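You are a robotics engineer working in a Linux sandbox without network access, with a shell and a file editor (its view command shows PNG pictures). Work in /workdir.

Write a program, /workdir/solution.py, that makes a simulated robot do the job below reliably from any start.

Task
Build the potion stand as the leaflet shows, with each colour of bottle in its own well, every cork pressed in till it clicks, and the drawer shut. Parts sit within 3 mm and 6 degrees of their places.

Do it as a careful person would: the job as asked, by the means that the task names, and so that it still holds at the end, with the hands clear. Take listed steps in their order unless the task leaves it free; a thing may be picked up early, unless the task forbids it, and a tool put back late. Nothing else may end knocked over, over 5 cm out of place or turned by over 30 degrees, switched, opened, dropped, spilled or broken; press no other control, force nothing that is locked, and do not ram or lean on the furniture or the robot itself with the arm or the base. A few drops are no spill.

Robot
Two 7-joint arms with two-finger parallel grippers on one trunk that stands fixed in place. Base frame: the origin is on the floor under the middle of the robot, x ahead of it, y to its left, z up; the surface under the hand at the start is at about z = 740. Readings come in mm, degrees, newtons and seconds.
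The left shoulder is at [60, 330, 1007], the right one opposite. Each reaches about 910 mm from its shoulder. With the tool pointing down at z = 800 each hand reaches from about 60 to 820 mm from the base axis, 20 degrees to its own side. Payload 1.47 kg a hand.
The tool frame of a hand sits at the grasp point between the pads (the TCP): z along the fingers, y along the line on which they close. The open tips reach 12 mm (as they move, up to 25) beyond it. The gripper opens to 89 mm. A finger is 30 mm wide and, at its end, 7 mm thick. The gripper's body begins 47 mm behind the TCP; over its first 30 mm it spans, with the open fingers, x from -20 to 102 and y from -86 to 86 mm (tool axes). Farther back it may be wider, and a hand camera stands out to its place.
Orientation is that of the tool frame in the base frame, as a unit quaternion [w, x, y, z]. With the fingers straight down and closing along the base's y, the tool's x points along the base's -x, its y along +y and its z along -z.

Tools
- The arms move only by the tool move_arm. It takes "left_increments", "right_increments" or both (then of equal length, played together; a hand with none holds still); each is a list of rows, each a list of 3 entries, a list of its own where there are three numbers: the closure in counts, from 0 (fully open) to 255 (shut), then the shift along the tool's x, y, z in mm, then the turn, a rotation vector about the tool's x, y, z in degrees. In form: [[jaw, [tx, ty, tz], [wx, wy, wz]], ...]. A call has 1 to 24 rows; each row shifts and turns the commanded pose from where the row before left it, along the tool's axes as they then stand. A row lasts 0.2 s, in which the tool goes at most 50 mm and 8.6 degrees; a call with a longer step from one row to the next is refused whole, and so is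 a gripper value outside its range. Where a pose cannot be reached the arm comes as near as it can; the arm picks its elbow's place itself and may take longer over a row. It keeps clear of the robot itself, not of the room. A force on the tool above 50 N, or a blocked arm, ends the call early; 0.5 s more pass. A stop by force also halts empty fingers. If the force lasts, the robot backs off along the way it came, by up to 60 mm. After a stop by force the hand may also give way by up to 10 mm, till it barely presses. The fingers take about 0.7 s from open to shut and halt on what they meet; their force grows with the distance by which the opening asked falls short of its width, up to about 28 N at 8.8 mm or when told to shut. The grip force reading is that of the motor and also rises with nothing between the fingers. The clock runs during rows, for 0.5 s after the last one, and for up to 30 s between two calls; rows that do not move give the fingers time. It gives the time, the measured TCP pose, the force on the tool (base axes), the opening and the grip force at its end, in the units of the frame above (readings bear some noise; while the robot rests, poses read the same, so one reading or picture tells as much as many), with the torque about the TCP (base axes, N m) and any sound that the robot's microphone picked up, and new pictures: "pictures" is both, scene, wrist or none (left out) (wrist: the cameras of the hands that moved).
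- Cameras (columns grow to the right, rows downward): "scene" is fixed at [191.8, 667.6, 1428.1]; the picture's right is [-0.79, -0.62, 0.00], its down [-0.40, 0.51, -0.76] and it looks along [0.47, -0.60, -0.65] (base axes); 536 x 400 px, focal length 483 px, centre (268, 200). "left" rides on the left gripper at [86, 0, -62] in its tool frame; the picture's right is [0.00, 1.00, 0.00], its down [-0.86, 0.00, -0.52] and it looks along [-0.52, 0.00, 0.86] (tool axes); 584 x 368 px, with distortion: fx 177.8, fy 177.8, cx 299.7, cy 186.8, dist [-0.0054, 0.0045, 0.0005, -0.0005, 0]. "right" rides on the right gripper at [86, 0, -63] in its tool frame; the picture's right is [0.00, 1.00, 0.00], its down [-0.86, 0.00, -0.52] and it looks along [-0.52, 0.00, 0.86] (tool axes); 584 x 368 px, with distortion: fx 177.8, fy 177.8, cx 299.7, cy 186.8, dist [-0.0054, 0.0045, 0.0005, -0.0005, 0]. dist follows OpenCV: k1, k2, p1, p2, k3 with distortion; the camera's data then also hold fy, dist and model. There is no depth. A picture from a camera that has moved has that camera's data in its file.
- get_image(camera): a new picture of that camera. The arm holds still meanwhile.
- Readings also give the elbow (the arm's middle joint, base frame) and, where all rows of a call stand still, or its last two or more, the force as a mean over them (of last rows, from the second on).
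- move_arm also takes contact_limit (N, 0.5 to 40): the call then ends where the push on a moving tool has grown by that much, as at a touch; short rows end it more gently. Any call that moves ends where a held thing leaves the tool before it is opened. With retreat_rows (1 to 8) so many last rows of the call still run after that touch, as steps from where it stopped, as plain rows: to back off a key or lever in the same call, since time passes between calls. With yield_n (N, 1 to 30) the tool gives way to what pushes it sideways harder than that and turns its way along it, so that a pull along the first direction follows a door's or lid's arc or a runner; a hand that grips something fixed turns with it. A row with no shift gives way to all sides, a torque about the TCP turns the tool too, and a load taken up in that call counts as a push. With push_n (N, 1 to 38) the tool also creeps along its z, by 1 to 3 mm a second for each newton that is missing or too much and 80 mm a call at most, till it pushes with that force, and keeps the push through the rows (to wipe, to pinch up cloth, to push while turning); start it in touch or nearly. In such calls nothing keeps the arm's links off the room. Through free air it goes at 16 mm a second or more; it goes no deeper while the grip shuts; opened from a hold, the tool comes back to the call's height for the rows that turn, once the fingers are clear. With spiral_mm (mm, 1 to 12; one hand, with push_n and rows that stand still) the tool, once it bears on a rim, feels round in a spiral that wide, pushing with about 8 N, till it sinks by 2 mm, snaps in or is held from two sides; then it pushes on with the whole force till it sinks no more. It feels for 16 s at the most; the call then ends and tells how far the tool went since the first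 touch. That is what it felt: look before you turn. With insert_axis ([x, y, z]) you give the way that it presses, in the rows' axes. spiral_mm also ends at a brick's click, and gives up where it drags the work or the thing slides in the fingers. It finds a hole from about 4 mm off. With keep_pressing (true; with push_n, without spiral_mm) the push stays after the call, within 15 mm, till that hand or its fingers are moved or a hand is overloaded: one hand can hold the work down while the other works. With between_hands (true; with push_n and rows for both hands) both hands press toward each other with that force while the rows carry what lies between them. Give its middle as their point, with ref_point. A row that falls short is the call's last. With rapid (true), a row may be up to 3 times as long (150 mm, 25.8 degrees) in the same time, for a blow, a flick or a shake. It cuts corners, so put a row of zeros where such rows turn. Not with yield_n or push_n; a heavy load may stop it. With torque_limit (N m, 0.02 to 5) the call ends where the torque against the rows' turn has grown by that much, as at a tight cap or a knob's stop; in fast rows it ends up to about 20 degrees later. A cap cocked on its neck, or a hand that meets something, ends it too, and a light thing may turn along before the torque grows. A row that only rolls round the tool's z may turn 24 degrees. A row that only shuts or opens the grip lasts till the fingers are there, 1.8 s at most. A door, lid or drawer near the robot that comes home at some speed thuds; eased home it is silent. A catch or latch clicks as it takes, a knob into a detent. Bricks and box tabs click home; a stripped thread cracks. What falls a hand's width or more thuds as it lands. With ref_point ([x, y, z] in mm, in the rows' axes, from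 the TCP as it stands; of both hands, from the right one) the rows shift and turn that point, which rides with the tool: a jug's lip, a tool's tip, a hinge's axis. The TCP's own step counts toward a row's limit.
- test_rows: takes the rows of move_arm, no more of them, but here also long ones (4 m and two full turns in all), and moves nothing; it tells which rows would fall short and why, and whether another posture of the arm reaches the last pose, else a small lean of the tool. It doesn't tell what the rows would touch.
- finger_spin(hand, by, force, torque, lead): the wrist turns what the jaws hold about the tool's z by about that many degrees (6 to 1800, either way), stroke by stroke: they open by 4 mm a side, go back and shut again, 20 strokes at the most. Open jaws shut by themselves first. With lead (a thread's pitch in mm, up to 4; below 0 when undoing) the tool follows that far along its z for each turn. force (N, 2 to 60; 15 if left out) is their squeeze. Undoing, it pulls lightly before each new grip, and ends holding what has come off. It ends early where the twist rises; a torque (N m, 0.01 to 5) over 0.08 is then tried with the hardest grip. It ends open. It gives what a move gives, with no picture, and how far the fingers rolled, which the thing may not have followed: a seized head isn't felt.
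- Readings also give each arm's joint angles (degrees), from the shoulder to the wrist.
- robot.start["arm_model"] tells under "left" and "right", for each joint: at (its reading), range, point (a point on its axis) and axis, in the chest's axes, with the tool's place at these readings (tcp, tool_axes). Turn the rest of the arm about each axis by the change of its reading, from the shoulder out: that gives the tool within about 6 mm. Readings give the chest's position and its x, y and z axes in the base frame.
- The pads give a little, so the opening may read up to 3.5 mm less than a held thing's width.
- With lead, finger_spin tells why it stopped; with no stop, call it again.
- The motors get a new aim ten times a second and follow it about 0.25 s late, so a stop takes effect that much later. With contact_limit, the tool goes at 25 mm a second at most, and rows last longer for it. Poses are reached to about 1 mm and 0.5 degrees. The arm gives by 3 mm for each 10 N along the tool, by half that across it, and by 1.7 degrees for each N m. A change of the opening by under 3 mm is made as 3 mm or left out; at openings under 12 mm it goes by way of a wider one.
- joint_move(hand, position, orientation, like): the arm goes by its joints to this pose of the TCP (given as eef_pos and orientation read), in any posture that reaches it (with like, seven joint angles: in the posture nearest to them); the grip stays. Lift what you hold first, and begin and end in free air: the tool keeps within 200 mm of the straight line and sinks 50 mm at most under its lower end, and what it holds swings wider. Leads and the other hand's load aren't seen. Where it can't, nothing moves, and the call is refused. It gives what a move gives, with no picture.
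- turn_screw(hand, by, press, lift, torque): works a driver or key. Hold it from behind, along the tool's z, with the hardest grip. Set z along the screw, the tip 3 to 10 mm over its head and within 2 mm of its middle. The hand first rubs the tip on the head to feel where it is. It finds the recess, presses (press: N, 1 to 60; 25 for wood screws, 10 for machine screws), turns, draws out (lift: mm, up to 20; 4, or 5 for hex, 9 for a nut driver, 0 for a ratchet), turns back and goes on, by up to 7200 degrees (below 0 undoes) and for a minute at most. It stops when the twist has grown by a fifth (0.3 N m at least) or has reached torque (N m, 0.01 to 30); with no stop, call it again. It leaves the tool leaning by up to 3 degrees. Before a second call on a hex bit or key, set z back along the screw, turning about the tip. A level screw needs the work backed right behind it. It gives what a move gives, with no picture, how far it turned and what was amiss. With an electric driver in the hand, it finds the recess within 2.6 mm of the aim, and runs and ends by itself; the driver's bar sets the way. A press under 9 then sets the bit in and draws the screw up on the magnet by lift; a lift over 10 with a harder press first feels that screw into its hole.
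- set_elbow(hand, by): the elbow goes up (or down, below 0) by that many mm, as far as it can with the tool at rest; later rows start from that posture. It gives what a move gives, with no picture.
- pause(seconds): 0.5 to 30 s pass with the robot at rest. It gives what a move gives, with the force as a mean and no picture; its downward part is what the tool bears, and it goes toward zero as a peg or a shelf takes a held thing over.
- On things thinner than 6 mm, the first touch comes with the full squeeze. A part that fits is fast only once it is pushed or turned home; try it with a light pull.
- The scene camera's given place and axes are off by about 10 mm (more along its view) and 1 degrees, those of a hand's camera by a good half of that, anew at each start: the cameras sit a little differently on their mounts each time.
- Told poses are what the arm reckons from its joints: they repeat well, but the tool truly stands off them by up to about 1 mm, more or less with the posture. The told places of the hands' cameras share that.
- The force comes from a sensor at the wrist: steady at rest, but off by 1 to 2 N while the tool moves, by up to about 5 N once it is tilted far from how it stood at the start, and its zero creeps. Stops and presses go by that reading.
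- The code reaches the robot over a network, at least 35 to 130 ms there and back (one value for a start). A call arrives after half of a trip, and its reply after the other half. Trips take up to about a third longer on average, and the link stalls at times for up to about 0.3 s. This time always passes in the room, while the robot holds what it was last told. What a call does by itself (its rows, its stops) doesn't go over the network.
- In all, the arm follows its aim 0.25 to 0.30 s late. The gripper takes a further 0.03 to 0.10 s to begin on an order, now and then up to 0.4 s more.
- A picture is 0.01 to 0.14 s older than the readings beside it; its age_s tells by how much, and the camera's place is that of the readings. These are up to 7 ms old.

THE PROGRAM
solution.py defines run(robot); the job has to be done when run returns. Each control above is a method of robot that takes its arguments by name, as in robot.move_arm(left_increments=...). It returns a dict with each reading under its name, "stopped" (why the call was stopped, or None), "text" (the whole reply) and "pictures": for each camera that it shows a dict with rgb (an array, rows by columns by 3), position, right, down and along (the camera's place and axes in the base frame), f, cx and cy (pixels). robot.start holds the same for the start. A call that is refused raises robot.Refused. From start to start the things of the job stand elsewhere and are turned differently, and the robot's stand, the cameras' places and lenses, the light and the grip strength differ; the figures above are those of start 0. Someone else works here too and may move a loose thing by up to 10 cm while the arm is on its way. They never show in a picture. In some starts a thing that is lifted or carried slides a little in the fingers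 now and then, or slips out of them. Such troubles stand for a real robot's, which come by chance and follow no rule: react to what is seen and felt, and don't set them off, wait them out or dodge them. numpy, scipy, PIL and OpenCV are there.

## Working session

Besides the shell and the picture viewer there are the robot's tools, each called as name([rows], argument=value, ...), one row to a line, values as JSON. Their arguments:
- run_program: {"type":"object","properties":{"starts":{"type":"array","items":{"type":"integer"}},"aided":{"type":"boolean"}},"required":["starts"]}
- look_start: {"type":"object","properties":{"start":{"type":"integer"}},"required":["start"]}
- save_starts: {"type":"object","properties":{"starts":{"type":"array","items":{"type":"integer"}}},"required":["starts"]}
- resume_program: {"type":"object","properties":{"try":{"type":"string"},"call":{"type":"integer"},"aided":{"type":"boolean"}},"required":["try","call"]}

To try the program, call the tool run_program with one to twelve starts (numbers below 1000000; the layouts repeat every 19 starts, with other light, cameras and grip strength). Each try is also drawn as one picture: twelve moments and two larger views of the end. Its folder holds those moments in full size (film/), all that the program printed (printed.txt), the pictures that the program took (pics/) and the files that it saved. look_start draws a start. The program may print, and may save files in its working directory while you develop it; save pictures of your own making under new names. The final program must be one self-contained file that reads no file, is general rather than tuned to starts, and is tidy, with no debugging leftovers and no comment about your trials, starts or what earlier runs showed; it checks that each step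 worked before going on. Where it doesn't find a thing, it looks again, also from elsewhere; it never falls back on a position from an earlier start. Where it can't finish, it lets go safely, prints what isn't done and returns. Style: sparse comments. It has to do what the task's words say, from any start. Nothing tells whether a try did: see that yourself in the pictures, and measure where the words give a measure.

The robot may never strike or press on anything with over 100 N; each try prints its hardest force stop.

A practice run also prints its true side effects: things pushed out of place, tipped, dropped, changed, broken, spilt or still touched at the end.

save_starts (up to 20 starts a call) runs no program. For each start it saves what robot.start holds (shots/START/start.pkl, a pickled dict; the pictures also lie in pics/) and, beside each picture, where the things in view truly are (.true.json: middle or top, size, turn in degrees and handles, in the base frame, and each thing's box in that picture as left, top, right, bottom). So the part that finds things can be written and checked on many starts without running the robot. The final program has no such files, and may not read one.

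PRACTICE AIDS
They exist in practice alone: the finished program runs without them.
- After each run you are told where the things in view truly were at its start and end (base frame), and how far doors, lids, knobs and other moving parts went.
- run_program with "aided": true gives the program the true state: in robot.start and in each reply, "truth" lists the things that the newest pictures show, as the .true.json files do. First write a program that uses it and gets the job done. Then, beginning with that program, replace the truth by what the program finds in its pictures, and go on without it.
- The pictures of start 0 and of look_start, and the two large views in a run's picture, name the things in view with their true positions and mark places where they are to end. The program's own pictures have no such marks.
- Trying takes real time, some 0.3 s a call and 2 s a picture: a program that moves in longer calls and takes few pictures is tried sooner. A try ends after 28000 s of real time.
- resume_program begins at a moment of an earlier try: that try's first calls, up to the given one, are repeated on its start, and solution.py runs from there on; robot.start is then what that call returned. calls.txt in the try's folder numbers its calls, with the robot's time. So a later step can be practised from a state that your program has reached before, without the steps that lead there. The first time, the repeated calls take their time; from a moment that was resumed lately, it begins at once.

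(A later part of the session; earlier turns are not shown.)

```bash
cd /workdir; for s in 119 131 133 135; do echo == $s; sed -n '/DROP/,$p' runs/052_start$s/trace.txt | grep -E "DROP|poise|drawn|found|drag|pick|closed|hunt|confirm" | head -22 | cut -c1-170; done
```

```text
== 119
[278 396s] DROP [11.2 -5.5  5. ]
[304 433s] hunt [586.8  73.4 758.7] [-0.1  0.   1. ] 0.58 331.88 43.68
[304 433s] hunt [531.4 179.9 824.2] [ 0.9  0.1 -0.3] 0.63 171.82 30.67
[304 433s] hunt [588.9  62.6 761.6] [-0.2  0.1  1. ] 0.58 303.49 38.4
[355 537s] hunt [582.1  65.2 759.9] [ 0. -0.  1.] 0.73 401.98 113.66
[355 537s] found sign [582.1  65.2 759.9] [ 0. -0.  1.] 0.73
[355 537s] poise r tilt45 az0 cam-0.0 room8.0 +2 [473.9  73.3 759.7] [-44.5   1.   -0.4]
[365 571s] drawn 0.75 887.59 [-1.5  0.  13.9] 0.19
[397 614s] hunt [588.4  69.  758.5] [-0.2  0.   1. ] 0.58 372.33 49.49
[397 614s] hunt [590.6  70.  747.8] [-0.2 -0.2  1. ] 0.52 323.4 23.81
[397 614s] hunt [583.4  67.7 752.6] [ 0. -0.  1.] 0.78 228.55 74.98
[397 614s] found sign [583.4  67.7 752.6] [ 0. -0.  1.] 0.78
[397 614s] poise r tilt45 az-20 cam0.0 room5.8 +2 [471.9  73.4 759.6] [-42.5   0.8  -0.3]
[407 662s] drawn 0.79 788.39 [-1.1  1.2 14. ] -0.31
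[433 703s] hunt [583.6  62.1 751.1] [-0. -0.  1.] 0.77 301.1 96.83
[433 703s] found sign [583.6  62.1 751.1] [-0. -0.  1.] 0.77
[433 703s] poise l tilt45 az40 cam-0.0 room2.4 +2 [472.3  75.  759.7] [-42.9  -0.3  -0.5]
[444 735s] drawn 0.71 556.15 [-0.7 -0.8 14. ] 0.27
[478 784s] hunt [588.6  65.1 761.1] [-0.2  0.   1. ] 0.56 323.76 35.0
[478 784s] hunt [591.   90.9 747.2] [-0.2 -0.   1. ] 0.58 209.9 27.32
[478 784s] hunt [588.6  65.1 761.1] [-0.2  0.   1. ] 0.56 323.81 35.74
[513 862s] hunt [583.3  67.2 758.3] [-0.  -0.1  1. ] 0.59 392.15 53.91
== 131
[270 404s] DROP [ 21.9 -26.1   5. ]
[304 455s] hunt [709.6 -71.5 750. ] [ 0.9 -0.   0.3] 0.0 0.0 -0.0
[304 455s] hunt [709.6 -84.3 750.6] [ 0.9 -0.   0.3] 0.0 0.0 -0.0
[356 554s] hunt [709.7  -6.4 750. ] [1. 0. 0.] 0.0 0.0 -0.0
[356 554s] hunt [709.3 -75.6 750.1] [ 0.9 -0.   0.3] 0.0 0.0 -0.0
[497 785s] hunt [651.8  23.4 746.3] [-0.2  0.   1. ] 0.79 182.63 62.58
[497 785s] found sign [651.8  23.4 746.3] [-0.2  0.   1. ] 0.79
[497 785s] poise r tilt45 az0 cam-0.0 room8.0 +2 [532.9  52.5 760. ] [-44.2   0.   -0.4]
[507 828s] drawn 0.72 873.24 [-1.3 -0.2 14.1] 0.07
[539 879s] hunt [643.2  20.9 787.8] [ 0.2  0.1 -1. ] 0.67 343.2 75.3
[539 879s] found sign [643.2  20.9 787.8] [ 0.2  0.1 -1. ] 0.67
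[539 879s] poise r tilt45 az0 cam0.0 room8.0 +2 [531.4  51.8 760.2] [-42.7   0.6  -0.5]
[549 912s] drawn 0.69 904.83 [-1.2  1.9 14. ] -0.12
[585 969s] hunt [649.8  23.7 755.1] [-0.2 -0.   1. ] 0.63 258.9 46.98
[585 969s] hunt [646.8  53.2 755.4] [-0.1  0.1  1. ] 0.58 193.46 24.82
[617 1029s] hunt [650.5  29.2 752. ] [-0.2 -0.1  1. ] 0.58 351.28 46.42
[617 1029s] hunt [709.9 -60.  749.5] [ 1.  -0.   0.2] 0.0 0.0 -0.0
[617 1029s] hunt [600.8 206.1 740.3] [-0.  -0.4  0.9] 0.33 309.19 -inf
[762 1276s] hunt [651.8  23.4 747.3] [-0.2  0.   1. ] 0.74 273.24 78.76
[762 1276s] found sign [651.8  23.4 747.3] [-0.2  0.   1. ] 0.74
[762 1276s] poise l tilt45 az20 cam0.0 room5.6 +2 [531.6  54.1 760. ] [-42.8  -1.5  -0.3]
[772 1325s] drawn 0.7 969.48 [-0.6  0.4 14. ] -0.05
== 133
[277 386s] DROP [10.5 -5.9  5. ]
[311 436s] hunt [690.9 137.4 817.2] [-0.9 -0.1  0.3] 0.67 165.18 35.74
[311 436s] hunt [727.5  22.  781.5] [-0.2 -0.5  0.9] 0.74 38.08 10.99
[346 496s] hunt [734.4  28.3 760.3] [-0.3 -0.   1. ] 0.71 74.32 19.56
[346 496s] hunt [734.1  20.3 760.7] [-0.2 -0.   1. ] 0.59 99.22 13.47
[452 669s] hunt [727.2  20.7 760.9] [-0. -0.  1.] 0.69 114.1 26.89
[452 669s] hunt [ 647.9 -339.7  744.8] [ 0.  -0.3  1. ] 0.52 622.92 43.51
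[452 669s] hunt [ 867.2 -328.6  745.5] [ 0.  -0.3  0.9] 0.53 448.58 37.49
[452 669s] hunt [ 573.8 -343.4  745.5] [ 0.  -0.3  1. ] 0.5 702.13 36.23
[452 669s] hunt [734.4  28.3 760.3] [-0.3 -0.   1. ] 0.71 74.32 19.56
[452 669s] hunt [734.1  20.3 760.7] [-0.2 -0.   1. ] 0.59 99.22 13.47
[452 669s] TROUBLE the sign isn't to be found False
[552 835s] hunt [ 662.6 -338.9  744.9] [ 0.  -0.3  1. ] 0.52 605.3 39.38
[552 835s] hunt [ 586.4 -342.6  745.3] [ 0.  -0.3  1. ] 0.54 730.5 62.64
[552 835s] hunt [ 855.1 -329.2  742.8] [-0.  -0.3  1. ] 0.51 455.61 28.56
[552 835s] hunt [ 484.9 -211.5  744.2] [-0.1 -0.   1. ] 0.51 734.37 42.27
[552 835s] hunt [ 662.6 -338.9  744.9] [ 0.  -0.3  1. ] 0.52 605.3 39.38
[552 835s] hunt [ 586.4 -342.6  745.3] [ 0.  -0.3  1. ] 0.54 730.5 62.64
[552 835s] hunt [ 855.1 -329.2  742.8] [-0.  -0.3  1. ] 0.51 455.61 28.56
[552 835s] hunt [ 484.9 -211.5  744.2] [-0.1 -0.   1. ] 0.51 734.37 42.27
[552 835s] TROUBLE the sign isn't to be found False
[652 1000s] hunt [ 583.4 -343.   745.3] [ 0.  -0.3  1. ] 0.52 734.06 52.6
== 135
[275 393s] DROP [ 12.7 -31.5   5. ]
[293 413s] hunt [602.1 -98.1 751.8] [1.  0.  0.1] 0.0 0.0 -0.0
[326 474s] hunt [601.7 -63.7 749.4] [1.  0.  0.1] 0.0 0.0 -0.0
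[326 474s] hunt [ 603.9 -197.1  752.9] [1. 0. 0.] 0.0 0.0 -0.0
[483 713s] hunt [ 604.4 -205.9  750.7] [1.  0.  0.1] 0.79 8.71 2.94
[483 713s] hunt [409.4 238.8 745.3] [-0.   0.2  1. ] 0.5 618.76 32.4
[483 713s] hunt [795.4 174.1 744.1] [-0.4 -0.   0.9] 0.55 517.48 51.5
[483 713s] hunt [475.5 240.6 745. ] [0.  0.2 1. ] 0.53 699.3 58.87
[483 713s] hunt [601.7 -63.7 749.4] [1.  0.  0.1] 0.0 0.0 -0.0
[483 713s] hunt [ 603.9 -197.1  752.9] [1. 0. 0.] 0.0 0.0 -0.0
[483 713s] TROUBLE the sign isn't to be found False
[634 951s] hunt [421.4 239.4 744.5] [-0.   0.2  1. ] 0.53 629.98 47.31
[634 951s] hunt [793.7 177.6 746.8] [-0.4 -0.   0.9] 0.53 527.87 40.95
[634 951s] hunt [690.6 245.3 744.3] [-0.   0.2  1. ] 0.54 608.38 54.49
[634 951s] hunt [ 284.5 -267.   750.5] [-0.1  0.1  1. ] 0.45 657.95 -2.89
[634 951s] hunt [421.4 239.4 744.5] [-0.   0.2  1. ] 0.53 629.98 47.31
[634 951s] hunt [793.7 177.6 746.8] [-0.4 -0.   0.9] 0.53 527.87 40.95
[634 951s] hunt [690.6 245.3 744.3] [-0.   0.2  1. ] 0.54 608.38 54.49
[634 951s] hunt [ 284.5 -267.   750.5] [-0.1  0.1  1. ] 0.45 657.95 -2.89
[634 951s] TROUBLE the sign isn't to be found False
[785 1181s] hunt [795.9 187.3 743.1] [-0.5  0.   0.9] 0.46 492.98 5.28
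[785 1181s] hunt [608.9 242.8 743.2] [0.  0.2 1. ] 0.54 524.97 45.06
```

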